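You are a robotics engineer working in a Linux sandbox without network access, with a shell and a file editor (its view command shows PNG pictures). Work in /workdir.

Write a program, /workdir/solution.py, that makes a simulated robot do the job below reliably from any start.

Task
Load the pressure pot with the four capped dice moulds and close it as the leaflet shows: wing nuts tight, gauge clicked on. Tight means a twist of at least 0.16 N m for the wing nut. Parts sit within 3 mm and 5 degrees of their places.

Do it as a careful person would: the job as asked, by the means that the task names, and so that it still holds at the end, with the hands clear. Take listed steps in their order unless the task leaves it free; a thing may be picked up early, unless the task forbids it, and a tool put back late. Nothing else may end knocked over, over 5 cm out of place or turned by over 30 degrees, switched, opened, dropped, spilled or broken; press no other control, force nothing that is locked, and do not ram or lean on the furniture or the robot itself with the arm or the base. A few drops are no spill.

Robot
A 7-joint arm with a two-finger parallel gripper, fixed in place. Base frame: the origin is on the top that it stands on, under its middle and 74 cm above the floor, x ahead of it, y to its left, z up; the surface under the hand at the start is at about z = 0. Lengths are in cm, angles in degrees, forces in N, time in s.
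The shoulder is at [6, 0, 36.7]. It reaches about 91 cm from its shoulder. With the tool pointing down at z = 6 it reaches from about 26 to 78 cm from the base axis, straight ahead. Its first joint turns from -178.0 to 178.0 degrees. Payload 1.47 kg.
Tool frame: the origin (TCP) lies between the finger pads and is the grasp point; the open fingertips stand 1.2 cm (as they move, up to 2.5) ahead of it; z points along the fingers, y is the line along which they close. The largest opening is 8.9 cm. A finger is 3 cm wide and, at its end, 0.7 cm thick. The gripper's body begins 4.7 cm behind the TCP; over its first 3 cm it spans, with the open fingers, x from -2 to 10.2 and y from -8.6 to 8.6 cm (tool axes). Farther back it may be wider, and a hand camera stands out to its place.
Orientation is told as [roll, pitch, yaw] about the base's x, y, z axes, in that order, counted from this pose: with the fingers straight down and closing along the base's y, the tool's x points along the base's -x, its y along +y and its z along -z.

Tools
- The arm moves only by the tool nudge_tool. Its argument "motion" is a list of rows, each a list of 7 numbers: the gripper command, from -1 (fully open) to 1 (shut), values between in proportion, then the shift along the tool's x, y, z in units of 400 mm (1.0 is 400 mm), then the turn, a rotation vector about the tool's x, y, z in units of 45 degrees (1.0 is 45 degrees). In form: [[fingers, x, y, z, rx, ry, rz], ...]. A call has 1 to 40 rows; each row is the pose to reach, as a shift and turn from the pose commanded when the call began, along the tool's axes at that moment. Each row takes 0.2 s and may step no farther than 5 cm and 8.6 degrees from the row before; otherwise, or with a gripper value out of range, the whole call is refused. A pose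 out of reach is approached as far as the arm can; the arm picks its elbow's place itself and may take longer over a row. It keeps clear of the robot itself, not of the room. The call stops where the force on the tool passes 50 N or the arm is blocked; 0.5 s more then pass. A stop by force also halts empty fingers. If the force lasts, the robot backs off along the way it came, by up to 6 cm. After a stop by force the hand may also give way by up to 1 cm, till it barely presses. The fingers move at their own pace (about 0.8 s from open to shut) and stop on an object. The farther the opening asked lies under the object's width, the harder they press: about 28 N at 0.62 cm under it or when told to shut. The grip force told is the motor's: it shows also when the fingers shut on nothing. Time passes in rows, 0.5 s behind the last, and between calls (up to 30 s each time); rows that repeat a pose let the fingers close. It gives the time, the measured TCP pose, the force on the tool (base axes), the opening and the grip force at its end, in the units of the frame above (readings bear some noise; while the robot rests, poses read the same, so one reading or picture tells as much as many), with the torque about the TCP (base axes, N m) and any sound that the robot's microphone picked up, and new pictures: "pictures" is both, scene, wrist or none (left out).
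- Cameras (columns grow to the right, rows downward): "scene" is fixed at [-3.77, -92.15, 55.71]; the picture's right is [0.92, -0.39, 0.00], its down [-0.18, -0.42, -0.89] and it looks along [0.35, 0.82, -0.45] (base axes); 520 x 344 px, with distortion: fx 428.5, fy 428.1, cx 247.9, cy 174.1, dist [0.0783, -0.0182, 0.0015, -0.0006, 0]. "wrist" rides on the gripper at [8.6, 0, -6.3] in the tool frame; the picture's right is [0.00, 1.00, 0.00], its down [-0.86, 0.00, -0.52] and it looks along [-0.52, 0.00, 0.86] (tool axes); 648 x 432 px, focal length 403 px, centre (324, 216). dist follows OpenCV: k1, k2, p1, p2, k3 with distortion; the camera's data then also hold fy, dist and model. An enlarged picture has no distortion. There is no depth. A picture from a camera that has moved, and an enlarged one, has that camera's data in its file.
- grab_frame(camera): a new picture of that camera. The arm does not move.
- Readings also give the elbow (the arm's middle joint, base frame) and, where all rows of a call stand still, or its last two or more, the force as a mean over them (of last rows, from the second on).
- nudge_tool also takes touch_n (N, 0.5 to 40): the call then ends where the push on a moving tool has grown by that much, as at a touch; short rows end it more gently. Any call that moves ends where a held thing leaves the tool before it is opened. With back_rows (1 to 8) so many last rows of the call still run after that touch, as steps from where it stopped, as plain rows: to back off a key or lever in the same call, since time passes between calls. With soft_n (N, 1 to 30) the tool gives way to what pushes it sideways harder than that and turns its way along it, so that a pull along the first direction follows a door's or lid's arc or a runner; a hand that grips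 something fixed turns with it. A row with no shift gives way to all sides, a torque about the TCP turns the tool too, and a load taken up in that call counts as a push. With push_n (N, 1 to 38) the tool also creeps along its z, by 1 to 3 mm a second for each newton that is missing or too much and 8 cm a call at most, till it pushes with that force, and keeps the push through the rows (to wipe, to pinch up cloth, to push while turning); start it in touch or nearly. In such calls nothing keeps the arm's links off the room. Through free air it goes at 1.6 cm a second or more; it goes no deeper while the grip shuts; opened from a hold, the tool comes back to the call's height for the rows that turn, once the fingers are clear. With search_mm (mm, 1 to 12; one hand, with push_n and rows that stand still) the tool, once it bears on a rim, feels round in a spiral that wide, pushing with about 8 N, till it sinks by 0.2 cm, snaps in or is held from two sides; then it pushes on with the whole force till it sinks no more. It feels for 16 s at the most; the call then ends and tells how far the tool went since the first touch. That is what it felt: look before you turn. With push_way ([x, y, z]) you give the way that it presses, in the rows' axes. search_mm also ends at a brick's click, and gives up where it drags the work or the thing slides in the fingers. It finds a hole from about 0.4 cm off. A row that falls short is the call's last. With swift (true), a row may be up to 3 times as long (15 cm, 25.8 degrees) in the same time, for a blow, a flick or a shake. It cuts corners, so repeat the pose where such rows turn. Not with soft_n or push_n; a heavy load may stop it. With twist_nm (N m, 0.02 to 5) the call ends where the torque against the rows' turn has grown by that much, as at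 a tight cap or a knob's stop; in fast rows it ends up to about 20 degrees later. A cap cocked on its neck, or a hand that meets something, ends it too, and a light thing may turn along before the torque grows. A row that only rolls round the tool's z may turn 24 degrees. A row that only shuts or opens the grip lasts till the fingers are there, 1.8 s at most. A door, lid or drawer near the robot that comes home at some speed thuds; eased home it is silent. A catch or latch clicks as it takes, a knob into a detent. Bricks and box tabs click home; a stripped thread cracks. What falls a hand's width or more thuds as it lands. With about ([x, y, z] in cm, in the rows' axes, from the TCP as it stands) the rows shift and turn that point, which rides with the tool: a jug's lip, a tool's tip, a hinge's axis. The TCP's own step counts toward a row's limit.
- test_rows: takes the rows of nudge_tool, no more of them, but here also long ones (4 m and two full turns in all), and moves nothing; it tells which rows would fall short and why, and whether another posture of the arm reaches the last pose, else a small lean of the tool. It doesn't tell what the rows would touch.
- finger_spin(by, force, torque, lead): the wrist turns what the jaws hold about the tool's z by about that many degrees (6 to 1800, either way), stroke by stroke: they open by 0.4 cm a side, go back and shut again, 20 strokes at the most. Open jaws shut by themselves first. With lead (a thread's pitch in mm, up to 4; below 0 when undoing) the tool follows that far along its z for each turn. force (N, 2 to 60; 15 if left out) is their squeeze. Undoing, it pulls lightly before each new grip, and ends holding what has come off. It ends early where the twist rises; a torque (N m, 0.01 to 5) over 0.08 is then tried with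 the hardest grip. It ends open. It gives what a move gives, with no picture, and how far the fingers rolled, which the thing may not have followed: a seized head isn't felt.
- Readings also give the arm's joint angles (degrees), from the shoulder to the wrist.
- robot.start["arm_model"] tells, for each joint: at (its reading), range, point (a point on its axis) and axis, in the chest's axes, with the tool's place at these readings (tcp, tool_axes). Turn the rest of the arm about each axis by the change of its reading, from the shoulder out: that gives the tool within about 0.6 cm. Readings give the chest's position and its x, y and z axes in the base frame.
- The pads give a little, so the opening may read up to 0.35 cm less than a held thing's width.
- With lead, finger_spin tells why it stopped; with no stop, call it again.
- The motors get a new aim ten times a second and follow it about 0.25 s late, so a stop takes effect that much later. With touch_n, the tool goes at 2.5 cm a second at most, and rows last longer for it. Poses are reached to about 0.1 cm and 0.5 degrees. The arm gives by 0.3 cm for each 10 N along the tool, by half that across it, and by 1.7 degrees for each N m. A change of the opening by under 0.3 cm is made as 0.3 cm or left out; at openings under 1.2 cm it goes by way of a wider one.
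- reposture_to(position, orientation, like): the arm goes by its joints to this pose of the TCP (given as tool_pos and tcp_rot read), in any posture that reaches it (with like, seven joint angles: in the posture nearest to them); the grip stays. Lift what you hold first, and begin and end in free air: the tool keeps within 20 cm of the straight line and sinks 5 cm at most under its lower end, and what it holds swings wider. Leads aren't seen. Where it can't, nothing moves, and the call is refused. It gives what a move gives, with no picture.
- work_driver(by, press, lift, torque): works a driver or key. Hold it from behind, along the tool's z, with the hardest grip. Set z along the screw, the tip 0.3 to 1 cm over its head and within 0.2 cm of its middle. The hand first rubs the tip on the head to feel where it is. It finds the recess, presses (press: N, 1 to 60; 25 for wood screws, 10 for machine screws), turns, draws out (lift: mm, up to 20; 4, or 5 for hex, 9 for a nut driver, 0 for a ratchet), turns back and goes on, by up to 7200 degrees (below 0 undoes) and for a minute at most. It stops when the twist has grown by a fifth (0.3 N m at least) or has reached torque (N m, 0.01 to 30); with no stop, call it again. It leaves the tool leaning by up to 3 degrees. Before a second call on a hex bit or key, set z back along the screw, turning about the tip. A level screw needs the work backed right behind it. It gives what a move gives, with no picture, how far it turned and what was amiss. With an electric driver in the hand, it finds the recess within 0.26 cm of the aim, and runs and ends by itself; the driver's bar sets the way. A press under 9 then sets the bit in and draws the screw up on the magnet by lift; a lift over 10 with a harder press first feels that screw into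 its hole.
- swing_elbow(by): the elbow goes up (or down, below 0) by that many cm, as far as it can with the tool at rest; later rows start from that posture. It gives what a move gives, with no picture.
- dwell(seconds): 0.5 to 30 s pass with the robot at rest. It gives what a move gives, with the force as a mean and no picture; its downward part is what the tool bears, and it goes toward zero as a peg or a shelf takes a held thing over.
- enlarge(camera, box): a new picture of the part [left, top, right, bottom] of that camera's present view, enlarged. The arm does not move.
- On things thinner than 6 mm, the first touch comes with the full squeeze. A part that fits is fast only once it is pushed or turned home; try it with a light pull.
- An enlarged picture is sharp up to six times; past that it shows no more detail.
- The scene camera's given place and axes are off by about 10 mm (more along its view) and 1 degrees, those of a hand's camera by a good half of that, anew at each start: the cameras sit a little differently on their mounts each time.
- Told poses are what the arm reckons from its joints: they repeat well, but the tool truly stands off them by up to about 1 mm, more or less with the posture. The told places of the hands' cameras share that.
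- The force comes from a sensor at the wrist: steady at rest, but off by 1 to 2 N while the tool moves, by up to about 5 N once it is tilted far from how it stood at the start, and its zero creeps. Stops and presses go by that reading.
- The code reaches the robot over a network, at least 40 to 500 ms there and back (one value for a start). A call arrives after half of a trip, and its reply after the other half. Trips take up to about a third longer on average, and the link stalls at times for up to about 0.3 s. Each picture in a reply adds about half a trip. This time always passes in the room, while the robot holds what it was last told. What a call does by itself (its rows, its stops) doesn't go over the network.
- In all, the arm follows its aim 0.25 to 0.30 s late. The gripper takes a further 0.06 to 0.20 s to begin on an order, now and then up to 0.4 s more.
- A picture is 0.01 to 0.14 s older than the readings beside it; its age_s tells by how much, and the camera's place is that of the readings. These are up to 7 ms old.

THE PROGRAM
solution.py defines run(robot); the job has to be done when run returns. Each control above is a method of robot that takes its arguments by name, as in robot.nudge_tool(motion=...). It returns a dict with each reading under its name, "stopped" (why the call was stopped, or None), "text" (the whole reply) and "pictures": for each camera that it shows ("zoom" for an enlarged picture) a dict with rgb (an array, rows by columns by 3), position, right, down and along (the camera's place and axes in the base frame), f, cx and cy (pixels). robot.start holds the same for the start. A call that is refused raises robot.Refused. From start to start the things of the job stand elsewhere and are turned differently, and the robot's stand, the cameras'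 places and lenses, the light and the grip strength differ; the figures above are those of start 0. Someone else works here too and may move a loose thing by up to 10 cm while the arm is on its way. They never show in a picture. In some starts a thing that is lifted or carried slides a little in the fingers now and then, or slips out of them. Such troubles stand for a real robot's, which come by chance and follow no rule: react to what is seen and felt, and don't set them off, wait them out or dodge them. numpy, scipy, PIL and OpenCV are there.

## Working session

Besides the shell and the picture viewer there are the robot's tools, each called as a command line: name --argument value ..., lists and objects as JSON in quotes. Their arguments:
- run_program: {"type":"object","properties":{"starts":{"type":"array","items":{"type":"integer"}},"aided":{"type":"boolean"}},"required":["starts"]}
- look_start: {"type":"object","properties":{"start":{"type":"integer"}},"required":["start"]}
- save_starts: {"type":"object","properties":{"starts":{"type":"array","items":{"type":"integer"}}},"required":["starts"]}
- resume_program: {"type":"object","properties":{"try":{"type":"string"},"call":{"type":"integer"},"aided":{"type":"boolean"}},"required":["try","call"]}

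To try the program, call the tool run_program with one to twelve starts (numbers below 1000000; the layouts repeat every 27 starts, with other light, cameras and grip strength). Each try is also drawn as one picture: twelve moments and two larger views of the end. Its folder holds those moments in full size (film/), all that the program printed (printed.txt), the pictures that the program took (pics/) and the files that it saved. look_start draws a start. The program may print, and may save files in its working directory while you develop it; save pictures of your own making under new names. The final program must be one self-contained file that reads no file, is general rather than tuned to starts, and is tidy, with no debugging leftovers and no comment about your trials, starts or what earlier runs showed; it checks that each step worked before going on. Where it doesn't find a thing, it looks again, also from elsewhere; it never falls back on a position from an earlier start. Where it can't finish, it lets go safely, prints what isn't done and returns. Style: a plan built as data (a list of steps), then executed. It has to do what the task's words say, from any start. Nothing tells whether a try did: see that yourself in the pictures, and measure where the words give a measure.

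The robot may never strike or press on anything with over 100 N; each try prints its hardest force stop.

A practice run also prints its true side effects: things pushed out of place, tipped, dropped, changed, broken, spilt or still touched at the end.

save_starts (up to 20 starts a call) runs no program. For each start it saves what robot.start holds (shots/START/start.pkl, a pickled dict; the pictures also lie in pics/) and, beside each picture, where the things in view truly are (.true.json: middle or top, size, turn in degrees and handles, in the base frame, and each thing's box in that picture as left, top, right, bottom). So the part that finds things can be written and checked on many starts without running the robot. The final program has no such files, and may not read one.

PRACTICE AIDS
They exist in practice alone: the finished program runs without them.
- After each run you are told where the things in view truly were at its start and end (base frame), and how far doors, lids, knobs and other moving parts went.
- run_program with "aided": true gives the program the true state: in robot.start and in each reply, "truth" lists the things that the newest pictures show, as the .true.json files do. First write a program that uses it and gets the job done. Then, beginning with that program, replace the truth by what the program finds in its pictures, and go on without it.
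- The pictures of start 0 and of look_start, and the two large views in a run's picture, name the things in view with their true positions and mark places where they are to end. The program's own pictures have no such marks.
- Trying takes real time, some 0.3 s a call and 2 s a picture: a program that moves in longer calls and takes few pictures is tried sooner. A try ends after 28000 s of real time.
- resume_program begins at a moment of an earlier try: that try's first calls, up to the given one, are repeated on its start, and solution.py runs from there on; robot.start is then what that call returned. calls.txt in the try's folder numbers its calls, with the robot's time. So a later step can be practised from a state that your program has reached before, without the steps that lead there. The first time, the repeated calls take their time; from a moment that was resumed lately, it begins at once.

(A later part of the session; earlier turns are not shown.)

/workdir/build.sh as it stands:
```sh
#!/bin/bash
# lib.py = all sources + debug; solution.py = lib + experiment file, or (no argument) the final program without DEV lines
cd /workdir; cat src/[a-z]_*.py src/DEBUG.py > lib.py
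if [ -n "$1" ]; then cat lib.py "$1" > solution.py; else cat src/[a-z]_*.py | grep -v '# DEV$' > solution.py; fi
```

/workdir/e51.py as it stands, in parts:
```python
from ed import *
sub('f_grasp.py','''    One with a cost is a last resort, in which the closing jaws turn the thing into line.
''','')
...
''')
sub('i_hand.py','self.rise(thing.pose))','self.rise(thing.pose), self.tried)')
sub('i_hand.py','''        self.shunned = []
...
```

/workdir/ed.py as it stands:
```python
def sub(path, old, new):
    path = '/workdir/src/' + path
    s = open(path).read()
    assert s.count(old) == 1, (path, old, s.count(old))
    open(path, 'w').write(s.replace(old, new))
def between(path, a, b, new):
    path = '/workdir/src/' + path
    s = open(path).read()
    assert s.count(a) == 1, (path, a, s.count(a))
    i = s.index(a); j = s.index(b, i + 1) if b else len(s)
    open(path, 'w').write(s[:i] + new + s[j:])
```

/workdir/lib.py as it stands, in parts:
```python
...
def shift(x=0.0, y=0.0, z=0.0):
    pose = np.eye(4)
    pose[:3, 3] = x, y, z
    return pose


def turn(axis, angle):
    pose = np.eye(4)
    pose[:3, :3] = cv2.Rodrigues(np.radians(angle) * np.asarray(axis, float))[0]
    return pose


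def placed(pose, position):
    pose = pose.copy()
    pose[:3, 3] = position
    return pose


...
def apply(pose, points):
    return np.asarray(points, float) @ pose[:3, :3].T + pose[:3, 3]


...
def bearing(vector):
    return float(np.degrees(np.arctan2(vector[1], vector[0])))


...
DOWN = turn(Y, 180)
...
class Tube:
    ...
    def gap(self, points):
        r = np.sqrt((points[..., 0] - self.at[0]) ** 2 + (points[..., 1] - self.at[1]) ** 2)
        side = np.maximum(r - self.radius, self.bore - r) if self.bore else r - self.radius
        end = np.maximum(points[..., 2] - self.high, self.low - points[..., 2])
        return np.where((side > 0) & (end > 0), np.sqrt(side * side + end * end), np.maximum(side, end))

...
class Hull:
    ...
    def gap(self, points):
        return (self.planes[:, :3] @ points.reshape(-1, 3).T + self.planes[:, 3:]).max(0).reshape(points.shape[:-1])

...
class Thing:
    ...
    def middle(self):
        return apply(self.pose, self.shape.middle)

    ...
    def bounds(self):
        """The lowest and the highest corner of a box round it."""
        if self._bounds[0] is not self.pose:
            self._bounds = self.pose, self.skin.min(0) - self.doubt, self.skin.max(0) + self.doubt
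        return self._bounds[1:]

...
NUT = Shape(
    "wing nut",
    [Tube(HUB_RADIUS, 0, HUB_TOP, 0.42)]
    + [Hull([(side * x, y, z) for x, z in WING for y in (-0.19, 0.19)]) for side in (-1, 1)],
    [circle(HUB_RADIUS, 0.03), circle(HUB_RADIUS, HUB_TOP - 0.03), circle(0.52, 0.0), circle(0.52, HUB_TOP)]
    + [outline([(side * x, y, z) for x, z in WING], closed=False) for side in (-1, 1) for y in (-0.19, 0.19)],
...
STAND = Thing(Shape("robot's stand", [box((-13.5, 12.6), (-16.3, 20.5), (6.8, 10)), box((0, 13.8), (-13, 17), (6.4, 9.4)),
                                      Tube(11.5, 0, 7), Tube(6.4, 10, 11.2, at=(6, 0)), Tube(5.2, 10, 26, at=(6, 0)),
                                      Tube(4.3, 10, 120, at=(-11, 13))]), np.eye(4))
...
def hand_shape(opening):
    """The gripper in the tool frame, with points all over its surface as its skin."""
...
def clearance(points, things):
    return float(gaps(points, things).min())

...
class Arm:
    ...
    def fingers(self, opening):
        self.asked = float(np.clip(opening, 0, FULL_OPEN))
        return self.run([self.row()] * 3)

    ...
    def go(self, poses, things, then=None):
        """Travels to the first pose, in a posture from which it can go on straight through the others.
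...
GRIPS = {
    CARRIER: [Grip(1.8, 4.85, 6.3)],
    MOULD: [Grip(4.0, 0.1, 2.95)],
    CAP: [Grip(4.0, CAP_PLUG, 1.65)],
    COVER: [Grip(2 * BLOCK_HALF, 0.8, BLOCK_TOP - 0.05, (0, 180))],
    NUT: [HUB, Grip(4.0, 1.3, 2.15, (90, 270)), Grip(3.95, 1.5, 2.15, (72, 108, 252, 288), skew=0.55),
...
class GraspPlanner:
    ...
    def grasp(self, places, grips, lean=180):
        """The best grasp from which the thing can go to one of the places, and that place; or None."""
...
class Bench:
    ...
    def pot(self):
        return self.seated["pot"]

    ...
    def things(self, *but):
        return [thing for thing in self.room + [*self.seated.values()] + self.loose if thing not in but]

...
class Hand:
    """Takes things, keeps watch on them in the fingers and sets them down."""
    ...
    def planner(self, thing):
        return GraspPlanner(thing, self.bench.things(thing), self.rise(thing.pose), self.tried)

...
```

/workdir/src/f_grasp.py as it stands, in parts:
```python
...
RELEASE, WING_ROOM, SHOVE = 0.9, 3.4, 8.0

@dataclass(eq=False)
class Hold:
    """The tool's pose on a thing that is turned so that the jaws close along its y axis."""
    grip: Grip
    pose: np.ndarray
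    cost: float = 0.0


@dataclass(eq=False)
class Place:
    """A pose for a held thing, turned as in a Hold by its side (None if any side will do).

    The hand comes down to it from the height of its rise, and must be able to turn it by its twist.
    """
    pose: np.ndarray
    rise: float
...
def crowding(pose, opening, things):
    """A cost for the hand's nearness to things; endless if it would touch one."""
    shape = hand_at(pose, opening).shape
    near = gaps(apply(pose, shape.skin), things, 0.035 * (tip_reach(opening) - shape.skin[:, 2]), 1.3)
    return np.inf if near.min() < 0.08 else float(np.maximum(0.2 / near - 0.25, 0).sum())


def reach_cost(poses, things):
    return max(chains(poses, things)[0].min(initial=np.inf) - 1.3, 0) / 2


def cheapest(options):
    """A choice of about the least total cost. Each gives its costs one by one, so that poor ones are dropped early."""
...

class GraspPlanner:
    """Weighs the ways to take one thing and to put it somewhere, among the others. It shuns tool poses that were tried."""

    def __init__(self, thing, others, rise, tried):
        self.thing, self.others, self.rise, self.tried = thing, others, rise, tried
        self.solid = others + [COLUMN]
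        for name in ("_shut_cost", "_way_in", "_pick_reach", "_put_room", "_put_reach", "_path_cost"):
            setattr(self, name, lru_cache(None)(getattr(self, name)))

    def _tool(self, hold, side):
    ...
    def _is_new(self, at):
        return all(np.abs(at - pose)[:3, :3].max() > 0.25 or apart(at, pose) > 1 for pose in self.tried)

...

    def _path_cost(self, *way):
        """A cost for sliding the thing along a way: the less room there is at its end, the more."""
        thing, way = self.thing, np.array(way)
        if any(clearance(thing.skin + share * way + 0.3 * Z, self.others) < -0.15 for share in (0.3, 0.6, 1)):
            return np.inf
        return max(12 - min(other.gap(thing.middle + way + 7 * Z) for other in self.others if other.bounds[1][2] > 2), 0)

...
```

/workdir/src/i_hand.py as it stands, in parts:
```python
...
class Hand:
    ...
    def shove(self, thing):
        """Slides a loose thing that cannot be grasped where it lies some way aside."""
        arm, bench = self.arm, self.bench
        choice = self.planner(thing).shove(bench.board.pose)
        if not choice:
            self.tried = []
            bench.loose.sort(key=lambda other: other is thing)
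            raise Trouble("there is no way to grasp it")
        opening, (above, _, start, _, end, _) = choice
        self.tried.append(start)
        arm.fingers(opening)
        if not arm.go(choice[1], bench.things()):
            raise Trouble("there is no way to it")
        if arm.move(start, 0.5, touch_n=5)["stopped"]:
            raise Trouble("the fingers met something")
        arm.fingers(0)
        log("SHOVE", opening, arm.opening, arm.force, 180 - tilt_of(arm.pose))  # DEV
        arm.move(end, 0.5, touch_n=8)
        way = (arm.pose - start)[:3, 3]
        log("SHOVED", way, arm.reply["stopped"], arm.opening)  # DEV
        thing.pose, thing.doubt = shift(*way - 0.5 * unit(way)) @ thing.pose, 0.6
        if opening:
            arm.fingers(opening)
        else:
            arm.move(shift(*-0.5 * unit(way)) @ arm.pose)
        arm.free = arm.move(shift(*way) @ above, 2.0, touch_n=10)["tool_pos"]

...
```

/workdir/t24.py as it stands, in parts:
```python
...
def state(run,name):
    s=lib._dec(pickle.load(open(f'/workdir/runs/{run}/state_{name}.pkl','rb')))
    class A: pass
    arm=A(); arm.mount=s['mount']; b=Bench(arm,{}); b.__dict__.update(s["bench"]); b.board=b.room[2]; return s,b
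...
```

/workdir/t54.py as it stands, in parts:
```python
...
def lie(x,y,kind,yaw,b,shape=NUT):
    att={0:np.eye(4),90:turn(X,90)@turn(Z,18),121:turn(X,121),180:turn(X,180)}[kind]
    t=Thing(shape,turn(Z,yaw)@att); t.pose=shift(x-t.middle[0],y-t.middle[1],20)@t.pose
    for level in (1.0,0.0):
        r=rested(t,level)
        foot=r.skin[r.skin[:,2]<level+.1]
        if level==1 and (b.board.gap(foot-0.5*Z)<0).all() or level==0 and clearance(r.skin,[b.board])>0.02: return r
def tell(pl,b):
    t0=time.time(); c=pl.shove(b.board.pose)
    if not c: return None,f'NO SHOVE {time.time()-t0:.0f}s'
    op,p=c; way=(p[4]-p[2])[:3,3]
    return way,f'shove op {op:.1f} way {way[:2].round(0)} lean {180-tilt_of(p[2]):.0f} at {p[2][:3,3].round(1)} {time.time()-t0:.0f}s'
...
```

```bash
cd /workdir && cat src/h_bench.py src/g_find.py
```

```text
# ---------------------------------------------------------------- knowing where things are

GOOD_FIT = 0.42
HEADROOM = Thing(Shape("headroom", [box((-150, 150), (-150, 150), (0, 27))]), np.eye(4))
NUDGED = (0.3, 0.3, 0.005, 0.01, 0.01, 1.5)
SHIFTED = (0.3, 0.3, 0.002, 0.01, 0.01, 0.02)


def aligned(pose, like, period):
    """The pose turned about its axis by whole periods, to lie most like another."""
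    angle = bearing(pose[:3, :3].T @ like[:3, 0])
    return pose @ turn(Z, angle - (wrap(angle, period) if period else 0))


def rested(thing, level):
    """The thing turned onto the nearest of its resting sides and laid on a level."""
    middle = shift(*thing.middle)
    pose = middle @ righting(thing.underside, -Z) @ inverse(middle) @ thing.pose
    return Thing(thing.shape, shift(z=level - apply(pose, thing.shape.skin)[:, 2].min()) @ pose)


class Bench:
    """What is known of the things on the table, and the looking that keeps it true."""

    def __init__(self, arm, needed):
        self.arm = arm
        self.needed = needed
        self.board = None
        self.room = [TABLE, STAND]
        self.seated = {}
        self.loose = []
        self.false = []
        self.surveys = 0

    @property
    def pot(self):
        return self.seated["pot"]

    @property
    def anchor(self):
        """The part of the pot that shows best where it stands."""
        return self.seated.get("cover", self.pot)

    def things(self, *but):
        return [thing for thing in self.room + [*self.seated.values()] + self.loose if thing not in but]

    def carry_along(self, thing, pose):
        """Moves all seated parts with one of them."""
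        change = pose @ inverse(thing.pose)
        for part in self.seated.values():
            part.pose = change @ part.pose

    def look(self, points, distance, earlier=(), leans=(8, 25, 40, 55), margin=1.5, through=()):
        """A view of some points from a free spot, well aside of the earlier views; None if there is no such spot."""
        arm, things, middle = self.arm, self.things(), (points.min(0) + points.max(0)) / 2
        blockers = [thing for thing in things + [COLUMN] if thing not in through and thing is not TABLE]

        def costs(pose, lean, farther):
            eye = (pose @ arm.camera)[:3, 3]
            spread = min([40] + [angle_between(eye - middle, view.eye - middle) for view in earlier])
            yield (40 - spread) / 10 + lean / 80 + farther / 4
            yield 6 * np.any([thing.hides(points, eye) for thing in blockers], axis=0).mean()
            yield 0 if clearance(apply(pose, arm.body()), things + [COLUMN]) > 2.5 else np.inf
            strains, ways = chains([pose], things)
            yield (strains / 3 + np.abs(ways[:, 0] - arm.joints).max(1, initial=0) / 120).min(initial=np.inf)

        aims = {(heading, lean, farther): arm.aim(middle, distance + farther, heading, lean)
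                for heading in range(0, 360, 30) for lean in leans for farther in (0, 5, 10, 16)}
        for _ in range(4):
            key = cheapest([(key, costs(pose, *key[1:])) for key, pose in aims.items()])
            if key is None:
                break
            if arm.go([aims.pop(key)], things):
                return arm.close_up(points, margin)
        return None

    def looks(self, thing, count, distance=None, views=(), **options):
        """So many views of a thing from different sides."""
        views, points = list(views), thing.skin[thing.shape.skin[:, 2] > 0.4 * thing.shape.height]
        distance = distance or 18 + thing.shape.radius
        through = [other for other in self.things() if other is thing or other.doubt and apart(other.pose, thing.pose) < 3]
        for _ in range(count):
            views += filter(None, [self.look(points, distance, views, through=through, **options)])
        return views

    def _sweep(self):
        """Views from high up, all round the robot."""
        views = []
        for azimuth in np.arange(-120, 81, 40) + (0, 20, 10, -10)[self.surveys % 4]:
            pose = self.arm.aim(apply(shift(SHOULDER[0]) @ turn(Z, azimuth), 37 * X), 58, azimuth + 180, 8)
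            if self.arm.go([pose], self.things() + [HEADROOM] * (not self.board)):
                views.append(self.arm.view())
        return views

    def _chart_room(self, views):
        self.board = find_board(views) or self.board
        if not self.board:
            raise Trouble("the board is not in sight")
        self.room = [TABLE, STAND, self.board, *find_room(views, self.board)]
        return gap_chart(self.board, 0.5) < 20

    def _fit_pot(self, views, mount=False):
        """Notes where the views show the pot, if they show it clearly; says whether they do."""
        anchor, blockers = replace(self.anchor), self.things(self.anchor)
        refine(anchor, views, blockers, STANDING, (2, 0.6, 0.3, 0.3, *FINE), mount)
        turned = [refine(replace(anchor, pose=anchor.pose @ turn(Z, angle)), views[-4:], blockers, SHIFTED, [0.2])
                  for angle in range(-44, 45, 2)]
        anchor = refine(max(turned, key=lambda fit: fit.score), views, blockers, STANDING, mount=mount)
        log("pot", anchor.pose[:3, 3], bearing(anchor.pose[:3, 0]), anchor.score, "moved", (anchor.pose - self.anchor.pose)[:2, 3], bearing((inverse(self.anchor.pose) @ anchor.pose)[:3, 0]), "mount", self.arm.mount[:3, 3], turn_vector(self.arm.mount), *truth(anchor))  # DEV
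        if anchor.score > GOOD_FIT:
            self.carry_along(self.anchor, anchor.pose)
        return anchor.score > GOOD_FIT

    def _find_pot(self, views, area):
        """Finds the pot, and at first from close views of it how the camera truly sits on the hand."""
        first = not self.seated
        like = self.board.pose @ turn(Z, -90) if first else self.anchor.pose
        shape, level = (POT, BOARD_TOP) if first else (self.anchor.shape, like[2, 3])
        found = find_round(shape, views, self.room, area, level)
        if not found:
            raise Trouble("the pot is not in sight")
        self.seated.setdefault("pot", replace(found, doubt=0.0))
        self.carry_along(self.anchor, aligned(found.pose, like, POT.period))
        close = self.looks(self.anchor, 4, 27, leans=(15, 35, 50), margin=50)
        clear = self._fit_pot(views + close, first)
        if clear and first:
            for x, y in STUDS[::2]:
                rim = apply(self.pot.pose, [(0.8 * x, 0.8 * y, STUD_TOP), (x, y, POT_GASKET)])
                close += filter(None, [self.look(rim, 17, close[4:], (25, 40), 50, [self.pot])])
            clear = self._fit_pot(views + close, first)
        self.carry_along(self.anchor, aligned(self.anchor.pose, like, POT.period))
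        if not clear:
            if first:
                self.seated.clear()
            raise Trouble("the pot is not clearly seen")
        return close

    def follow_pot(self):
        """Notes whether the pot has shifted or turned; the table is searched anew if it is not about there."""
        if not self.seated or not self._fit_pot(self.looks(self.anchor, 2, 27, leans=(8, 25), margin=50)):
            self.survey()

    def pot_stands(self, view, *blockers):
        """Whether a view shows the pot where it is known to be."""
        seen = refine(replace(self.anchor), [view], self.things(self.anchor, TABLE) + list(blockers), SHIFTED)
        log("anchor", seen.pose[:3, 3] - self.anchor.pose[:3, 3], seen.score, *truth(seen))  # DEV
        return seen.score > 0.3 and apart(seen.pose, self.anchor.pose) < 0.45

    def survey(self):
        """Looks the whole table over and notes anew where all things are."""
        self.surveys += 1
        views = self._sweep()
        self.room = [replace(thing, doubt=thing.doubt + 1) for thing in self.room] if self.board else self.room
        close = self._find_pot(views, self._chart_room(views))
        for end in (-1, 1):
            spot = apply(self.board.pose, [(-4, end * 44, BOARD_TOP)])
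            views += filter(None, [self.look(spot, 48, leans=(8, 25), margin=100)])
        area = self._chart_room(views + close)
        self.loose = []
        for shape in (COVER, CARRIER, MOULD, CAP, GAUGE, NUT):
            missing = self.needed[shape] - sum(part.shape is shape for part in self.seated.values())
            if missing:
                self.loose += self._search(shape, missing, views + close, area)
        log("survey", [(t.shape.name[:3], *t.pose[:2, 3].round(0).astype(int).tolist(), round(float(t.score), 2)) for t in self.loose])  # DEV

    def _unclaimed(self, shape, area, things, z):
        """The part of an area that no known thing takes up and where this shape was not sought in vain."""
        area = area & np.all([gap_chart(thing, z) > 0.8 for thing in things], 0)
        return area & np.all([np.linalg.norm(GRID - place, axis=2) > 1.5 for other, place in self.false if other is shape], 0)

    def _search(self, shape, count, views, area):
        """The likeliest places of so many things of a shape on the table."""
        blockers = self.things(TABLE, self.board)
        area = self._unclaimed(shape, area & (np.linalg.norm(GRID - self.pot.pose[:2, 3], axis=2) > 8), blockers, 2.0)
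        found = find_round(shape, views, blockers, area) if shape in RIMS else None
        if found and found.score > GOOD_FIT:
            return [found]
        return [] if shape in (COVER, CARRIER) else find_rough(shape, views, blockers, area, count)

    def _search_pot(self, shape):
        """The likeliest places of a thing that has fallen into the pot or onto its cover."""
        views = self.looks(self.anchor, 3, 27, leans=(8, 15), margin=50)
        level = self.pot.pose[2, 3] + (COVER_LEVEL if "cover" in self.seated else POT_FLOOR + MOULD.height / 2)
        others = [part for part in self.seated.values() if part.shape is shape or "cover" in self.seated]
        area = self._unclaimed(shape, np.linalg.norm(GRID - self.pot.pose[:2, 3], axis=2) < 10, others, level + 1.2)
        return find_rough(shape, views, [], area, 2, level)

    def fit(self, thing, views, span):
        """The thing's pose as the views show it: resting on the board or the table, or any other way."""
        shape, blockers, fits = thing.shape, self.things(thing, TABLE), []
        blockers = [other for other in blockers if not other.doubt or apart(other.pose, thing.pose) > 3]
        for tilts, tries in (((0,), 3), ((25, 50, 90, 120, 180), 12)):
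            free = locate(shape, views, thing.middle, [thing.pose, *attitudes(shape, tilts)], blockers, span, tries=tries)
            depths = np.array([BOARD_TOP, 0.0]) - free.skin[:, 2].min()
            free.pose = shift(z=depths[depths < 0.3].max(initial=0)) @ free.pose
            fits.append((free.score, free))
            for rest in (rested(free, level) for level in (BOARD_TOP, 0.0)):
                if abs(rest.middle[2] - free.middle[2]) < 0.7:
                    near = np.linalg.norm(rest.skin - free.skin, axis=1).max() < 0.25
                    spins = [spin @ rest.pose for spin in attitudes(shape, (0,))]
                    rest = locate(shape, views, rest.middle, spins, blockers, span / 2, STANDING)
                    fits.append((rest.score + (0.2 if near else 0.07), rest))
            if max(fit.score for _, fit in fits) > 0.66 or shape in (COVER, CARRIER):
                break
        log("  fits", [(round(float(m), 2), round(float(f.score), 2), round(tilt_of(f.pose))) for m, f in fits])  # DEV
        return max(fits, key=lambda fit: fit[0] - 0.3 * (clearance(fit[1].skin, [TABLE, self.board]) < -0.5))[1]

    def inspect(self, thing):
        """Looks closely at a loose thing and notes its pose; gives the views, or None if it is not there."""
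        views = self.looks(thing, 2, margin=2.0)
        fit = self.fit(thing, views, 2.0) if views else thing
        log("inspect", thing.shape.name, len(views), fit.middle, "tilt", tilt_of(fit.pose), "score", fit.score, *truth(fit))  # DEV
        known = any(part.shape is thing.shape and np.linalg.norm(part.middle - fit.middle) < 1.5 for part in self.seated.values())
        if not views or known or fit.score < GOOD_FIT or clearance(fit.skin, [TABLE, *self.seated.values()]) < -0.5:
            self.loose.remove(thing)
            self.false.append((thing.shape, thing.middle[:2]))
            return None
        thing.pose, thing.doubt, thing.score = fit.pose, 0.0, fit.score
        if thing.shape is GAUGE and tilt_of(thing.pose) < 20:
            thing.pose = read_dial(thing, views)
        self.loose = [other for other in self.loose if other is thing or apart(other.pose, thing.pose) > 2.5]
        return views

    def find(self, shape):
        """A loose thing of this shape, seen closely, and the views of it. The table is searched anew if need be."""
        self.arm.fingers(FULL_OPEN)
        for search in range(4):
            if search == 2 and shape not in (COVER, CARRIER):
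                self.loose += self._search_pot(shape)
            elif search:
                self.survey()
            for thing in [thing for thing in self.loose if thing.shape is shape]:
                views = thing in self.loose and self.inspect(thing)
                if views:
                    return thing, views
        self.false = []
        raise Trouble(f"no {shape.name} is in sight")

    def note_fall(self, thing):
        """Notes that a thing has fallen, onto whatever lies under it."""
        below = thing.middle - np.outer(np.arange(0, thing.middle[2] + 0.2, 0.1), Z)
        gaps = np.min([other.gap(below) for other in self.things()], 0)
        self.loose.insert(0, Thing(thing.shape, placed(upright(thing.pose), below[np.argmax(gaps < 0.05)]), 1.0))

    def free_spot(self, thing):
        """A place on the board with room all round it and in easy reach."""
        shape, near = thing.shape, thing.middle
        half = self.board.shape.skin.max(0) - min(shape.radius + 1.5, 7)
        spots = apply(self.board.pose, [(x, y, BOARD_TOP) for x in np.arange(-half[0], half[0], 1.5)
                                        for y in np.arange(-half[1], half[1], 1.5)])
        room = np.min([other.gap(spots + height * Z) for other in self.things(TABLE, self.board, thing) for height in (1, 7)], 0)
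        reach = np.linalg.norm(spots[:, :2] - SHOULDER[:2], axis=1)
        cost = (np.maximum(shape.radius + 8 - room, 0) + np.maximum(np.abs(reach - 42) - 9, 0) / 2
                + np.linalg.norm(spots - near, axis=1) / 30)
        return shift(*spots[cost.argmin()])


# ---------------------------------------------------------------- finding things in views from above

PITCH = 0.2
GRID = np.stack(np.meshgrid(np.arange(-40, 84, PITCH), np.arange(-88, 88, PITCH)), -1)
COARSE = GRID[2::4, 2::4]
HUES = {"grey": (0.02, -0.05), "board": (-0.3, 0.18), MOULD: (0.36, 0.1), CAP: (0.25, 0.45),
        "cloth": (-0.85, 0.0), "wood": (0.3, -0.35), "red": (0.95, 0.0)}
RIMS = {POT: (7.85, POT_GASKET), COVER: (10.3, COVER_TOP), CARRIER: (7.15, CARRIER_FLOOR), GAUGE: (2.0, 3.8)}
BOARD_TOP = 1.0


def blurred(chart, cm):
    return cv2.GaussianBlur(chart.astype(np.float32), (0, 0), cm / PITCH)


def gap_chart(thing, z):
    return cv2.resize(np.float32(thing.gap(np.dstack([COARSE, np.full(COARSE.shape[:2], z)]))), GRID.shape[1::-1])


def log_colours(view, blur):
    return np.log(cv2.GaussianBlur(view.rgb.astype(np.float32), (0, 0), blur) + 8)


def flatten(view, image, z, blockers):
    """An image in the view's pixels laid on the grid at a height, and where the view sees the grid."""
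    lens = np.array([(view.focal, 0, view.centre[0]), (0, view.focal, view.centre[1]), (0, 0, 1)])
    mapping = lens @ (inverse(view.camera) @ shift(*GRID[0, 0], z))[:3, [0, 1, 3]] * (PITCH, PITCH, 1)
    chart = cv2.warpPerspective(image, mapping, GRID.shape[1::-1], flags=cv2.INTER_LINEAR | cv2.WARP_INVERSE_MAP,
                                borderMode=cv2.BORDER_REPLICATE)
    points = np.dstack([COARSE, np.full(COARSE.shape[:2], z)])
    seen = view.within(view.project(points))
    for thing in [view.hand, *blockers]:
        if seen.any():
            seen[seen] = ~thing.hides(points[seen], view.eye)
    seen = cv2.erode(seen.astype(np.uint8), np.ones((3, 3), np.uint8))
    return chart, cv2.resize(seen, GRID.shape[1::-1], interpolation=cv2.INTER_NEAREST) > 0


def hue_chart(views, hue, z, blockers):
    """For each cell of the grid, the share of the views that show this hue there; steep ones count most."""
    hits, looks = 0, 1e-3
    for view in views:
        red, green, blue = cv2.split(log_colours(view, 2.0))
        misses = {name: cv2.magnitude(red - green - value[0], blue - green - value[1]) for name, value in HUES.items()}
        shown, seen = flatten(view, np.float32(misses[hue] <= np.min([*misses.values()], 0)), z, blockers)
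        weight = 1 / (1 + (np.linalg.norm(COARSE - view.eye[:2], axis=2) / (0.5 * view.eye[2])) ** 4)
        weight = seen * cv2.resize(np.float32(weight), GRID.shape[1::-1])
        hits, looks = hits + weight * shown, looks + weight
    return hits / looks


def edge_chart(view, z, blockers):
    """The view's edges on the grid as complex numbers: their clearness and twice their direction."""
    colours, seen = flatten(view, log_colours(view, 0.7), z, blockers)
    slopes = cv2.Sobel(colours, cv2.CV_32F, 1, 0)[seen] + 1j * cv2.Sobel(colours, cv2.CV_32F, 0, 1)[seen]
    squares, edges = np.einsum("ij,ij->i", slopes, slopes), np.zeros(seen.shape, np.complex64)
    edges[seen] = squares / (np.abs(squares) + 0.4 + 12 * np.median(np.r_[np.abs(squares), 0]))
    return edges, seen


def peaks(chart, least, spacing, count):
    """So many highest points of a chart, some way apart, and a few runners-up: their places and heights."""
    chart, found = chart.copy(), []
    while len(found) < count + 2 and chart.max() > (least if len(found) < count else 0.85 * found[count - 1][1]):
        place = GRID[np.unravel_index(chart.argmax(), chart.shape)]
        found.append((place, float(chart.max())))
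        chart[np.hypot(GRID[..., 0] - place[0], GRID[..., 1] - place[1]) < spacing] = 0
    return found


def patches(chart, least_area):
    """The outlines of the large patches of a chart, the largest first."""
    outlines = cv2.findContours((blurred(chart, 0.4) > 0.5).astype(np.uint8), cv2.RETR_EXTERNAL, cv2.CHAIN_APPROX_NONE)[0]
    outlines = sorted((line for line in outlines if cv2.contourArea(line) * PITCH ** 2 > least_area), key=cv2.contourArea)
    return [GRID[line[:, 0, 1], line[:, 0, 0]].astype(np.float32) for line in outlines[::-1]]


def find_board(views):
    """The board, with its x axis across it and away from the robot, or None."""
    pieces = patches(hue_chart(views, "board", BOARD_TOP, [STAND]), 600)
    if not pieces:
        return None
    middle, sizes, angle = cv2.minAreaRect(np.vstack(pieces))
    pose = shift(*middle) @ turn(Z, angle + 90 * (sizes[0] > sizes[1]))
    pose = pose @ turn(Z, 180 * (pose[:2, 0] @ middle < 0))
    half_depth, half_length = sorted(np.divide(sizes, 2) + 0.1)
    return Thing(Shape("board", [box((-half_depth, half_depth), (-half_length, half_length), (0, BOARD_TOP))]), pose)


def find_room(views, board):
    """What stands round the board: the leaflet that leans behind it, the wall beyond and any heap of cloth."""
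    back = board.pose @ shift(board.shape.skin[:, 0].max())
    leaflet = Hull([(x, y, z) for y in (-25.5, 25.5) for x, z in ((1.2, 0), (11.5, 28), (25, 28), (25, 0))])
    room = [Thing(Shape("leaflet", [leaflet]), back), Thing(Shape("wall", [box((21, 60), (-150, 150), (0, 150))]), back)]
    cloth, shaded = (hue_chart(views, hue, 2.0, [STAND, *room]) for hue in ("cloth", "board"))
    for line in patches(cloth + shaded * (gap_chart(board, 0.5) > 3), 30):
        corners = cv2.approxPolyDP(cv2.convexHull(line), 0.5, True)[:, 0]
        middle = corners.mean(0)
        heap = Hull([(*(corner - middle) * share, z) for corner in corners for share, z in ((1, 0), (1, 4), (0.65, 14))])
        room.append(Thing(Shape("cloth", [heap]), shift(*middle), doubt=0.5))
    return room


def find_round(shape, views, blockers, area, level=BOARD_TOP):
    """The best fit of a thing that stands upright on a level and shows a round rim, or None."""
    radius, height = RIMS[shape]
    steps = np.arange(-int(radius / PITCH) - 4, int(radius / PITCH) + 5) * PITCH
    offsets = steps + 1j * steps[:, None]
    band = np.exp(-((np.abs(offsets) - radius) / 0.35) ** 2)
    kernel = band * np.exp(2j * np.angle(offsets)) / band.sum()
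    charts = (edge_chart(view, level + height, blockers)[0] for view in views)
    votes = [sum(cv2.filter2D(part(chart), -1, part(kernel)) for part in (np.real, np.imag)) for chart in charts]
    best = None
    for place, _ in peaks(np.max(votes, 0) * area, 0.06, 3, 2):
        cell = np.round((place - GRID[0, 0]) / PITCH).astype(int)
        view = views[np.argmax([vote[cell[1], cell[0]] for vote in votes])]
        thing = locate(shape, [view], np.r_[place, level + shape.height / 2], attitudes(shape, (0,)),
                       blockers, 0.8, STANDING)
        best = thing if not best or thing.score > best.score else best
    return best and replace(best, doubt=0.3)


def read_dial(gauge, views):
    """The gauge's pose, turned about its axis till its resting needle lies along the darkest line of the dial."""
    lines = [[(along, aside, GAUGE.height) for along in np.linspace(-0.3, 1.7, 21)] for aside in np.linspace(-0.12, 0.12, 7)]
    points = apply(gauge.pose, np.einsum("aij,bkj->abki", turns(Z, NEEDLE + np.arange(360)), lines).reshape(360, -1, 3))
    shades = [cv2.remap(view.rgb, view.project(points).astype(np.float32), None, cv2.INTER_LINEAR) for view in views]
    return gauge.pose @ turn(Z, sum(shade.reshape(360, len(lines), -1).mean(2).min(1) for shade in shades).argmin())


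def find_rough(shape, views, blockers, area, count, level=BOARD_TOP):
    """The likeliest places of things on a level: by their colour, or where edges of all directions lie together."""
    if shape in HUES:
        chart = blurred(hue_chart(views, shape, level + shape.height / 2, blockers), 1.3)
        found = peaks(chart * area, 0.2, 3.6, count)
    else:
        total, looks = 0, 0
        for view in views:
            edges, seen = edge_chart(view, level + 0.5, blockers)
            total = total + seen * (blurred(np.abs(edges), 0.9) - np.hypot(blurred(edges.real, 0.9), blurred(edges.imag, 0.9)))
            looks = looks + seen
        found = peaks(total / np.maximum(looks, 1) * area, 0.06, 3.2, count)
    return [Thing(shape, shift(*place, level), 0.6, score) for place, score in found]
```

```bash
cd /workdir && cat t54.py t55.py t24.py x3.py x8.py src/DEBUG.py
```

```text
from t40 import *
def lie(x,y,kind,yaw,b,shape=NUT):
    att={0:np.eye(4),90:turn(X,90)@turn(Z,18),121:turn(X,121),180:turn(X,180)}[kind]
    t=Thing(shape,turn(Z,yaw)@att); t.pose=shift(x-t.middle[0],y-t.middle[1],20)@t.pose
    for level in (1.0,0.0):
        r=rested(t,level)
        foot=r.skin[r.skin[:,2]<level+.1]
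        if level==1 and (b.board.gap(foot-0.5*Z)<0).all() or level==0 and clearance(r.skin,[b.board])>0.02: return r
def tell(pl,b):
    t0=time.time(); c=pl.shove(b.board.pose)
    if not c: return None,f'NO SHOVE {time.time()-t0:.0f}s'
    op,p=c; way=(p[4]-p[2])[:3,3]
    return way,f'shove op {op:.1f} way {way[:2].round(0)} lean {180-tilt_of(p[2]):.0f} at {p[2][:3,3].round(1)} {time.time()-t0:.0f}s'
if __name__=='__main__':
  for run,cases in (('032_start8',[(-3.9,-13.4,0,-41),(-7,-12,0,30)]),('035_start42',[None,(10.9,-22.6,90,-85)]),('035_start53',[None,(16.6,6.15,0,-106)])):
    s,b=state(run,'wingnut4'); h=Hand(None,b); first=[t for t in b.loose if t.shape is NUT and t.doubt==0]
    for c in cases:
        nut=lie(*c,b) if c else first[0]; b.loose=[nut]
        pl=h.planner(nut); print(run,nut.middle,round(tilt_of(nut.pose)),bool(pl.grasp(h.spots(nut),GRIPS[NUT])),tell(pl,b)[1],flush=True)
from t54 import *
import collections
_ch=lib.cheapest
def why(run,c):
    s,b=state(run,'wingnut4'); h=Hand(None,b); first=[t for t in b.loose if t.shape is NUT and t.doubt==0]
    nut=lie(*c,b) if c else first[0]; b.loose=[nut]; pl=h.planner(nut); got=[]
    lib.cheapest=lambda o: got.extend(o); pl.shove(b.board.pose); lib.cheapest=_ch
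    res={}
    for (op,poses),costs in got:
        if not op: continue
        key=tuple(poses[2].round(2).ravel())
        if key in res: continue
        out=[]
        for o,things in ((op,pl.solid+[nut]),(0,pl.solid)):
            sh=hand_at(poses[2],o).shape; pts=apply(poses[2],sh.skin); sl=0.035*(tip_reach(o)-sh.skin[:,2])
            out+=[(round(float((t.gap(pts)-sl).min()),2),t.shape.name,o>0,sh.skin[(t.gap(pts)-sl).argmin()].round(1).tolist()) for t in things]
        res[key]=(min(out),round(op,1),round(180-tilt_of(poses[2])),poses[2][:3,2].round(1),poses[2][:3,3].round(1),poses[2][2,0].round(1))
    for r in sorted(res.values(),key=lambda r:-r[0][0])[:6]: print(r)
why('032_start8',(-3.9,-13.4,0,-41)); print(); why('035_start42',None)
from off import *
import lib
def state(run,name):
    s=lib._dec(pickle.load(open(f'/workdir/runs/{run}/state_{name}.pkl','rb')))
    class A: pass
    arm=A(); arm.mount=s['mount']; b=Bench(arm,{}); b.__dict__.update(s["bench"]); b.board=b.room[2]; return s,b
if __name__=='__main__':
  for run,name in (('027_start7','wingnut4'),('027_start2','wingnut4'),('027_start2','wingnut3'),('027_start6','cap4')):
    try: s,b=state(run,name)
    except Exception as e: print(run,name,e); continue
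    for t in b.loose: print(run,name,t.shape.name,t.middle,'tilt',round(tilt_of(t.pose)),'x',t.pose[:3,0],'y',t.pose[:3,1],'z',t.pose[:3,2],'low',t.skin[:,2].min().round(2),t.doubt)

_run, _do = run, Job.do
def _logged(job, step):
    log('=====', step.name)
    ok = _do(job, step)
    dump(job, step.name.replace(' ', ''))
    return ok
Job.do = _logged
def run(robot):
    _run(Spy(robot))
    import resource; log('END cpu', time.process_time(), 'MB', resource.getrusage(resource.RUSAGE_SELF).ru_maxrss // 1024)

def run(robot):
    job = Job(Spy(robot)); bench, hand, arm = job.bench, job.hand, job.arm
    bench.survey()
    def flipspots(thing):
        spot = bench.free_spot(thing)
        tilts = [180, -168, 168, -155, 155, -149, 149] + [-90, 90] * (tilt_of(thing.pose) < 75)
        lifts = [shift(z=-apply(turn(X, tilt), thing.shape.skin)[:, 2].min()) for tilt in tilts]
        return [Place(lift @ spot @ turn(Z, heading) @ turn(Y, tilt), 5.0, cost=min(180 - abs(tilt), 60) / 12)
                for heading in range(0, 360, 45) for tilt, lift in zip(tilts, lifts)]
    for rep in range(2):
      for goal, spots in ((180, flipspots), (0, hand.spots)):
        log('=====', 'goal', goal); hand.shunned = []
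        for k in range(6):
            try:
                arm.withdraw()
                if arm.held: hand.set_down()
                thing, views = bench.find(CAP)
                bench.loose.remove(thing); bench.loose.insert(0, thing)
                if abs(tilt_of(thing.pose) - goal) < 3: log('THERE after', k); break
                choice = hand.planner(thing).grasp(spots(thing), GRIPS[CAP], 180, hand.shunned)
                if not choice: log('NO GRASP'); dump(job, f'nograsp{k}'); hand.shove(thing); continue
                log("REGRASP", 'pick', 180 - tilt_of(choice[0].poses(thing)[-1]), 'put', 180 - tilt_of(choice[1].pose @ choice[0].hold.pose), 'res', tilt_of(choice[1].pose))
                hand.take(thing, choice[0], views, choice[1]); hand.set_down(choice[1])
            except Trouble as e:
                log('TROUBLE', e)
                if isinstance(e, Slip): bench.note_fall(e.load)
      bench.loose.sort(key=lambda t: t is thing)
      if rep == 0: continue
    log('END')


import pickle, time
_T0 = time.time()
_TRUTH = []
_CALLS = [0]
_ALL = {}
_NAMES = {'mould carrier': CARRIER, 'dice mould': MOULD, 'mould cap': CAP, 'pot cover': COVER, 'wing nut': NUT, 'pressure gauge': GAUGE, 'pressure pot': POT}
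_LOG = open('log.txt', 'w') if __name__ != 'lib' else None
def _fmt(x):
    if isinstance(x, np.ndarray): return '[' + ' '.join(f'{v:.2f}' for v in x.ravel()) + ']'
    if isinstance(x, float): return f'{x:.2f}'
    return str(x)
def log(*a):
    print(f"#{_CALLS[0]} {time.time()-_T0:.0f}s", *map(_fmt, a), file=_LOG, flush=True)
def truth(thing):
    c = [t for t in _TRUTH if _NAMES.get(t['name']) is thing.shape]
    if not c: return ()
    t = min(c, key=lambda t: np.linalg.norm(thing.middle - t['centre']))
    return ('| err', thing.middle - t['centre'], 'tilt', t['tilt'], 'yawerr', float(wrap(bearing(thing.pose[:3, 0]) - t['yaw'], thing.shape.period or 1e-9)))
class Spy:
    def __init__(self, robot): self._r = robot; self.start = robot.start; self.Refused = robot.Refused
    def __getattr__(self, name):
        def call(**k):
            _CALLS[0] += 1
            try: r = getattr(self._r, name)(**k)
            except self.Refused as e:
                log('REFUSED', name, str(e)[:200]); raise
            if name in ('grab_frame', 'enlarge') and 'truth' in r: _TRUTH[:] = r['truth']; _ALL.update({(t['name'], *np.round(t['centre'])): t for t in r['truth']})
            if r.get('stopped') and 'as much as was asked' not in r['stopped']: log('STOPPED', name, r['stopped'])
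            if r.get('would fall short'): log('SHORT', str(r['would fall short'])[:300])
            for line in r.get('text', '').split('\n'):
                if 'sound' in line.lower() or 'heard' in line.lower(): log('SOUND', line[:200])
            return r
        return call
_FIXED = dict(POT=POT, CARRIER=CARRIER, MOULD=MOULD, CAP=CAP, COVER=COVER, NUT=NUT, GAUGE=GAUGE, TABLE=TABLE, STAND=STAND)
def _enc(o):
    for k, v in _FIXED.items():
        if o is v: return ('@', k)
    if isinstance(o, (Thing, Shape, Tube, Hull, Wall)): return ('#', type(o).__name__, {k: _enc(v) for k, v in o.__dict__.items()})
    if isinstance(o, dict): return {k: _enc(v) for k, v in o.items()}
    if isinstance(o, list): return [_enc(v) for v in o]
    if isinstance(o, tuple): return tuple(_enc(v) for v in o)
    return o
def _dec(o):
    if isinstance(o, tuple) and o and isinstance(o[0], str) and o[0] == '@': return _FIXED[o[1]]
    if isinstance(o, tuple) and o and isinstance(o[0], str) and o[0] == '#':
        x = object.__new__(globals()[o[1]]); x.__dict__.update(_dec(o[2])); return x
    if isinstance(o, dict): return {k: _dec(v) for k, v in o.items()}
    if isinstance(o, list): return [_dec(v) for v in o]
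    if isinstance(o, tuple): return tuple(_dec(v) for v in o)
    return o
def dump(job, name):
    log('STATE', name, 'clock', job.arm.reply['clock'])
    pickle.dump(_enc(dict(mount=job.arm.mount, asked=job.arm.asked, held=job.arm.held, clock=job.arm.reply['clock'], bench={k: v for k, v in job.bench.__dict__.items() if k not in ('arm', 'needed')})), open(f'state_{name}.pkl', 'wb'))
def restore(job, path):
    s = _dec(pickle.load(open(path, 'rb'))); job.arm.mount[:] = s['mount']; job.arm.asked = s['asked']; job.arm.held = s['held']; job.bench.__dict__.update(s["bench"]); job.bench.board = job.bench.room[2]
```

```bash
cd /workdir && cp -r src src_bak51 && cat > e52.py <<'EOF'
from ed import *
sub('f_grasp.py', '''class GraspPlanner:
''', '''@dataclass(eq=False)
class Stance:
    """Where the jaws come down to slide a thing: shut behind it to push it, or open astride of it to drag it."""
    pose: np.ndarray
    opening: float
    headings: tuple
    cost: float

    def poses(self, way, up):
        """The tool's poses on the way in, along the slide, and lifted off again."""
        return [shift(*offset) @ self.pose for offset in (up, up / 2, 0 * up, way / 2, way, way + up)]


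class GraspPlanner:
''')
sub('f_grasp.py', '"_put_reach", "_path_cost")', '"_put_reach", "_path_cost", "_stance_cost")')
between('f_grasp.py', '    def _path_cost(self, *way):', None, '''    def _stances(self, frame):
        """Stances with the fingertips at several levels, and with the tool turned all ways in a frame."""
        thing, skin, headings = self.thing, hand_shape(1.8).skin, bearing(frame[:3, 0]) + np.arange(0, 360, 15)
        outline, (ground, top) = thing.skin - thing.middle, np.percentile(thing.skin[:, 2], (0, 100))
        for spin, lean in itertools.product(headings, (*range(-60, 61, 15), -74, -67, 67, 74)):
            attitude, ahead = turn(Z, spin) @ turn(Y, -lean) @ DOWN, turn(Z, spin)[:3, 0]
            points, across = apply(attitude, skin), outline @ attitude[:3, 1]
            tip = np.r_[points[points[:, 2] < points[:, 2].min() + 0.8, :2].mean(0), points[:, 2].min()]
            astride = thing.middle + attitude[:3, 1] * (across.max() + across.min()) / 2
            spots = [(astride + aside * ahead, np.ptp(across) + 0.9, headings[::2]) for aside in (-0.9, 0, 0.9) if aside * lean >= 0]
            for heading in spin + np.arange(0, 360, 90):
                way = turn(Z, heading)[:3, 0]
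                spots.append((thing.middle + way * ((outline @ way).min() - 2), 0.0, [heading]))
            for (spot, opening, ways), level in itertools.product(spots, np.linspace(ground + 0.3, min(top - 0.45, ground + 2), 3)):
                pose = placed(attitude, np.r_[spot[:2], level] - tip)
                if self._is_new(pose):
                    yield Stance(pose, opening, ways, abs(lean) / 45 + 2 * (level - ground))

    def _stance_cost(self, stance):
        cost = crowding(stance.pose, stance.opening, self.solid + [self.thing]) / 3
        return cost + (cost < np.inf and reach_cost([stance.pose], self.others))

    def _path_cost(self, *way):
        """A cost for sliding the thing along a way: the less room there is at its end, the more."""
        thing, way = self.thing, np.array(way)
        if any(clearance(thing.skin + share * way + 0.3 * Z, self.others) < -0.15 for share in (0.3, 0.6, 1)):
            return np.inf
        return max(12 - min(other.gap(thing.middle + way + 7 * Z) for other in self.others if other.bounds[1][2] > 2), 0)

    def _shove_costs(self, stance, way, up):
        yield stance.cost + self._path_cost(*way.round(1))
        yield self._stance_cost(stance)
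        poses = stance.poses(way, up)
        for pose in poses[:2]:
            yield crowding(pose, stance.opening, self.solid + [self.thing]) / 3
        for pose, opening in zip(poses[2:], (0, 0, stance.opening, stance.opening)):
            yield crowding(pose, opening, self.solid) / 3
        yield reach_cost(poses, self.others)

    def shove(self, frame):
        """A way to slide the thing toward open room: the stance, the way and the rise from it; or None."""
        choices = [(stance, SHOVE * turn(Z, heading)[:3, 0], self.rise * up)
                   for stance in self._stances(frame) for heading in stance.headings for up in (Z, -stance.pose[:3, 2])]
        return cheapest([(choice, self._shove_costs(*choice)) for choice in choices])
''')
sub('i_hand.py', '''        opening, (above, _, start, _, end, _) = choice
        self.tried.append(start)
        arm.fingers(opening)
        if not arm.go(choice[1], bench.things()):
''', '''        opening, poses = choice[0].opening, choice[0].poses(*choice[1:])
        above, _, start, _, end, _ = poses
        self.tried.append(start)
        arm.fingers(opening)
        if not arm.go(poses, bench.things()):
''')
EOF
python e52.py && ./build.sh x3.py && python - <<'EOF'
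import re
s=open('/workdir/t54.py').read()
s=s.replace("op,p=c; way","op,p=c[0].opening,c[0].poses(*c[1:]); way")
open('/workdir/t54.py','w').write(s)
EOF
timeout 550 python t54.py
```

```text
032_start8 [ -3.9 -13.4   1.1] 0 False shove op 4.2 way [-2. -8.] lean 60 at [ -3.9 -14.6   3.6] 7s
032_start8 [ -7.  -12.    1.1] 0 False NO SHOVE 11s
035_start42 [ 11.67 -18.74   0.84] 90 False shove op 4.3 way [-4. -7.] lean 0 at [ 11.3 -19.6   3.8] 7s
035_start42 [ 10.9  -22.6    0.84] 90 False shove op 0.0 way [-0. -8.] lean 15 at [ 10.9 -19.1   3.2] 4s
035_start53 [19.49  1.9   1.73] 121 False shove op 4.8 way [ 7. -4.] lean 0 at [20.3  1.4  3.8] 4s
035_start53 [16.6   6.15  2.1 ] 0 True shove op 4.9 way [ 7. -4.] lean 15 at [16.1  6.2  4.2] 5s
```

```bash
cd /workdir && cat > t56.py <<'EOF'
from t54 import *
import sys
run=sys.argv[1]; rng=np.random.default_rng(int(sys.argv[2])); T=time.time()
s,b=state(run,'wingnut4'); h=Hand(None,b); n=collections=0
print(run,'board',b.board.pose[:2,3],bearing(b.board.pose[:3,0]),'pot',b.pot.pose[:2,3])
stat={'grasp':0,'shove':0,'none':0}
while time.time()-T<float(sys.argv[3]):
    r,a=rng.uniform(13,26),rng.uniform(-110,60); x,y=r*np.cos(np.radians(a)),r*np.sin(np.radians(a))
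    kind=rng.choice([0,90,90,121,180]); yaw=rng.uniform(0,360)
    nut=lie(x,y,int(kind),yaw,b)
    if nut is None or clearance(nut.skin,[STAND,*b.seated.values()])<0.1: continue
    b.loose=[nut]; pl=h.planner(nut); t0=time.time()
    if pl.grasp(h.spots(nut),GRIPS[NUT]): stat['grasp']+=1; continue
    t1=time.time(); way,txt=tell(pl,b); stat['shove' if way is not None else 'none']+=1
    print(nut.middle.round(1),kind,round(yaw),f'{t1-t0:.0f}s',txt,flush=True)
print(stat)
EOF
(timeout 560 python t56.py 035_start42 1 420 > o1.txt 2>&1 &) ; timeout 560 python t56.py 032_start8 2 420 > o2.txt 2>&1; sleep 15; cat o1.txt o2.txt
```

```text
035_start42 board [ 29.8 -10. ] -1.4033418597069752e-14 pot [ 26.58 -10.02]
[ 13.4 -10.5   2.1] 0 298 7s NO SHOVE 15s
[17.6 -5.2  2.1] 0 271 8s NO SHOVE 16s
[14.2 -9.2  2.1] 180 145 6s NO SHOVE 14s
[14.8 -7.7  2.1] 0 346 8s NO SHOVE 14s
[ 8.7 12.3  0.8] 90 42 3s NO SHOVE 10s
[19.6  7.9  1.8] 90 221 3s shove op 4.8 way [7. 4.] lean 0 at [20.4  7.6  3.8] 4s
[  8.5 -18.9   0.8] 90 183 3s shove op 4.9 way [-0. -8.] lean 0 at [  8.4 -19.8   2.8] 4s
[23.5  2.5  1.7] 121 69 6s shove op 4.2 way [0. 8.] lean 0 at [23.6  3.5  3.8] 5s
[ -5.3 -15.7   1.1] 180 232 4s shove op 3.7 way [-0. -8.] lean 45 at [ -5.3 -16.4   3.2] 5s
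[19.   9.6  1.8] 90 347 3s shove op 3.8 way [7. 4.] lean 0 at [19.7  9.1  3.8] 4s
[13.2 -7.   1.8] 90 152 4s NO SHOVE 13s
[15.2  5.7  2.1] 180 76 4s shove op 4.9 way [7. 4.] lean 15 at [15.5  5.7  4.2] 4s
[17.5  4.1  1.8] 90 155 3s shove op 4.8 way [7. 4.] lean 45 at [17.8  4.8  4.2] 5s
[16.6 -5.3  2.1] 180 359 7s NO SHOVE 15s
[ 14.  -11.1   1.7] 121 239 6s NO SHOVE 16s
[18.6 -3.4  1.8] 90 262 4s NO SHOVE 17s
[14.8 -9.9  2.1] 180 132 5s NO SHOVE 14s
[  3.6 -14.    0.8] 90 113 3s shove op 4.0 way [-0. -8.] lean 60 at [  3.8 -15.1   2.9] 6s
[16.7 -3.5  1.8] 90 350 5s NO SHOVE 15s
[14.1  3.7  1.7] 121 141 4s NO SHOVE 13s
[13.4  8.7  2.1] 0 140 5s shove op 3.8 way [ 8. -0.] lean 60 at [14.6  8.7  3.9] 6s
[ 8.3 13.2  0.7] 121 130 4s NO SHOVE 10s
[ 15.  -15.2   1.7] 121 137 5s shove op 4.5 way [-0. -8.] lean 60 at [ 15.3 -16.3   3.9] 6s
[16.   4.9  1.8] 90 159 3s shove op 3.9 way [7. 4.] lean 15 at [16.3  5.1  4.2] 5s
{'grasp': 18, 'shove': 11, 'none': 13}
032_start8 board [ 28.2 -14.1] -45.000000000000014 pot [ 25.78 -11.54]
[  8.4 -14.1   1.8] 90 33 5s shove op 4.7 way [-2. -8.] lean 60 at [  8.6 -15.3   3.9] 7s
[12.  -8.9  1.7] 121 241 6s NO SHOVE 15s
[14.7 13.   1.1] 180 115 4s shove op 4.7 way [ 8. -2.] lean 30 at [15.  13.   3.3] 5s
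[ -0.6 -14.4   1.1] 180 318 4s shove op 4.2 way [-6. -6.] lean 60 at [ -0.6 -14.7   2.9] 5s
[18.  12.3  0.8] 90 232 3s shove op 4.6 way [8. 2.] lean 0 at [18.9 12.6  2.8] 5s
[16.9 -6.9  1.7] 121 310 7s NO SHOVE 16s
[14.  12.4  0.8] 90 221 3s shove op 4.3 way [ 8. -2.] lean 30 at [14.2 12.8  3.3] 5s
[  5.7 -19.    1.7] 121 36 4s shove op 4.7 way [-2. -8.] lean 0 at [  6.  -19.9   3.8] 5s
[ 17.  -16.7   1.8] 90 351 6s NO SHOVE 21s
[ -4.1 -13.9   1.1] 180 36 4s shove op 4.4 way [-2. -8.] lean 60 at [ -4.1 -15.    3.6] 8s
[16.8 -8.5  2.1] 180 223 8s NO SHOVE 17s
[15.8  2.   1.1] 180 15 7s shove op 2.6 way [6. 6.] lean 45 at [16.5  2.4  3.2] 5s
[11.4 12.4  0.8] 90 282 3s shove op 4.8 way [ 8. -2.] lean 60 at [12.5 12.3  2.9] 6s
[ 10.5 -15.6   1.8] 90 140 4s shove op 4.2 way [-2. -8.] lean 60 at [ 11.1 -16.6   3.9] 6s
[16.6 -6.4  2.1] 0 2 9s NO SHOVE 17s
[ 10.  -18.4   1.8] 90 327 3s shove op 4.7 way [-2. -8.] lean 15 at [  9.8 -18.8   4.2] 5s
[ 14.9 -10.1   1.8] 90 290 4s NO SHOVE 17s
[16.8  0.2  0.8] 90 343 4s shove op 4.7 way [6. 6.] lean 60 at [17.8  0.9  3.8] 9s
[ -2.  -16.    0.8] 90 268 3s shove op 3.2 way [-6. -6.] lean 45 at [ -2.  -16.7   3.2] 5s
[13.4  2.1  0.8] 90 175 3s NO SHOVE 11s
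[  3.8 -17.2   1.8] 90 65 4s shove op 4.0 way [-2. -8.] lean 30 at [  4.  -17.5   4.3] 5s
[ -5.1 -15.6   0.7] 121 321 4s shove op 4.6 way [-6. -6.] lean 45 at [ -5.3 -16.4   3.2] 5s
[ -2.5 -15.8   0.8] 90 61 3s shove op 4.1 way [-6. -6.] lean 45 at [ -2.2 -16.6   3.2] 5s
[ 15.7 -12.2   2.1] 180 336 7s NO SHOVE 16s
[15.9  4.2  0.8] 90 21 4s shove op 3.9 way [6. 6.] lean 15 at [16.3  4.   3.2] 5s
[  9.6 -13.7   1.8] 90 266 3s shove op 3.3 way [-2. -8.] lean 60 at [  9.6 -14.9   3.9] 8s
{'grasp': 16, 'shove': 18, 'none': 8}
```

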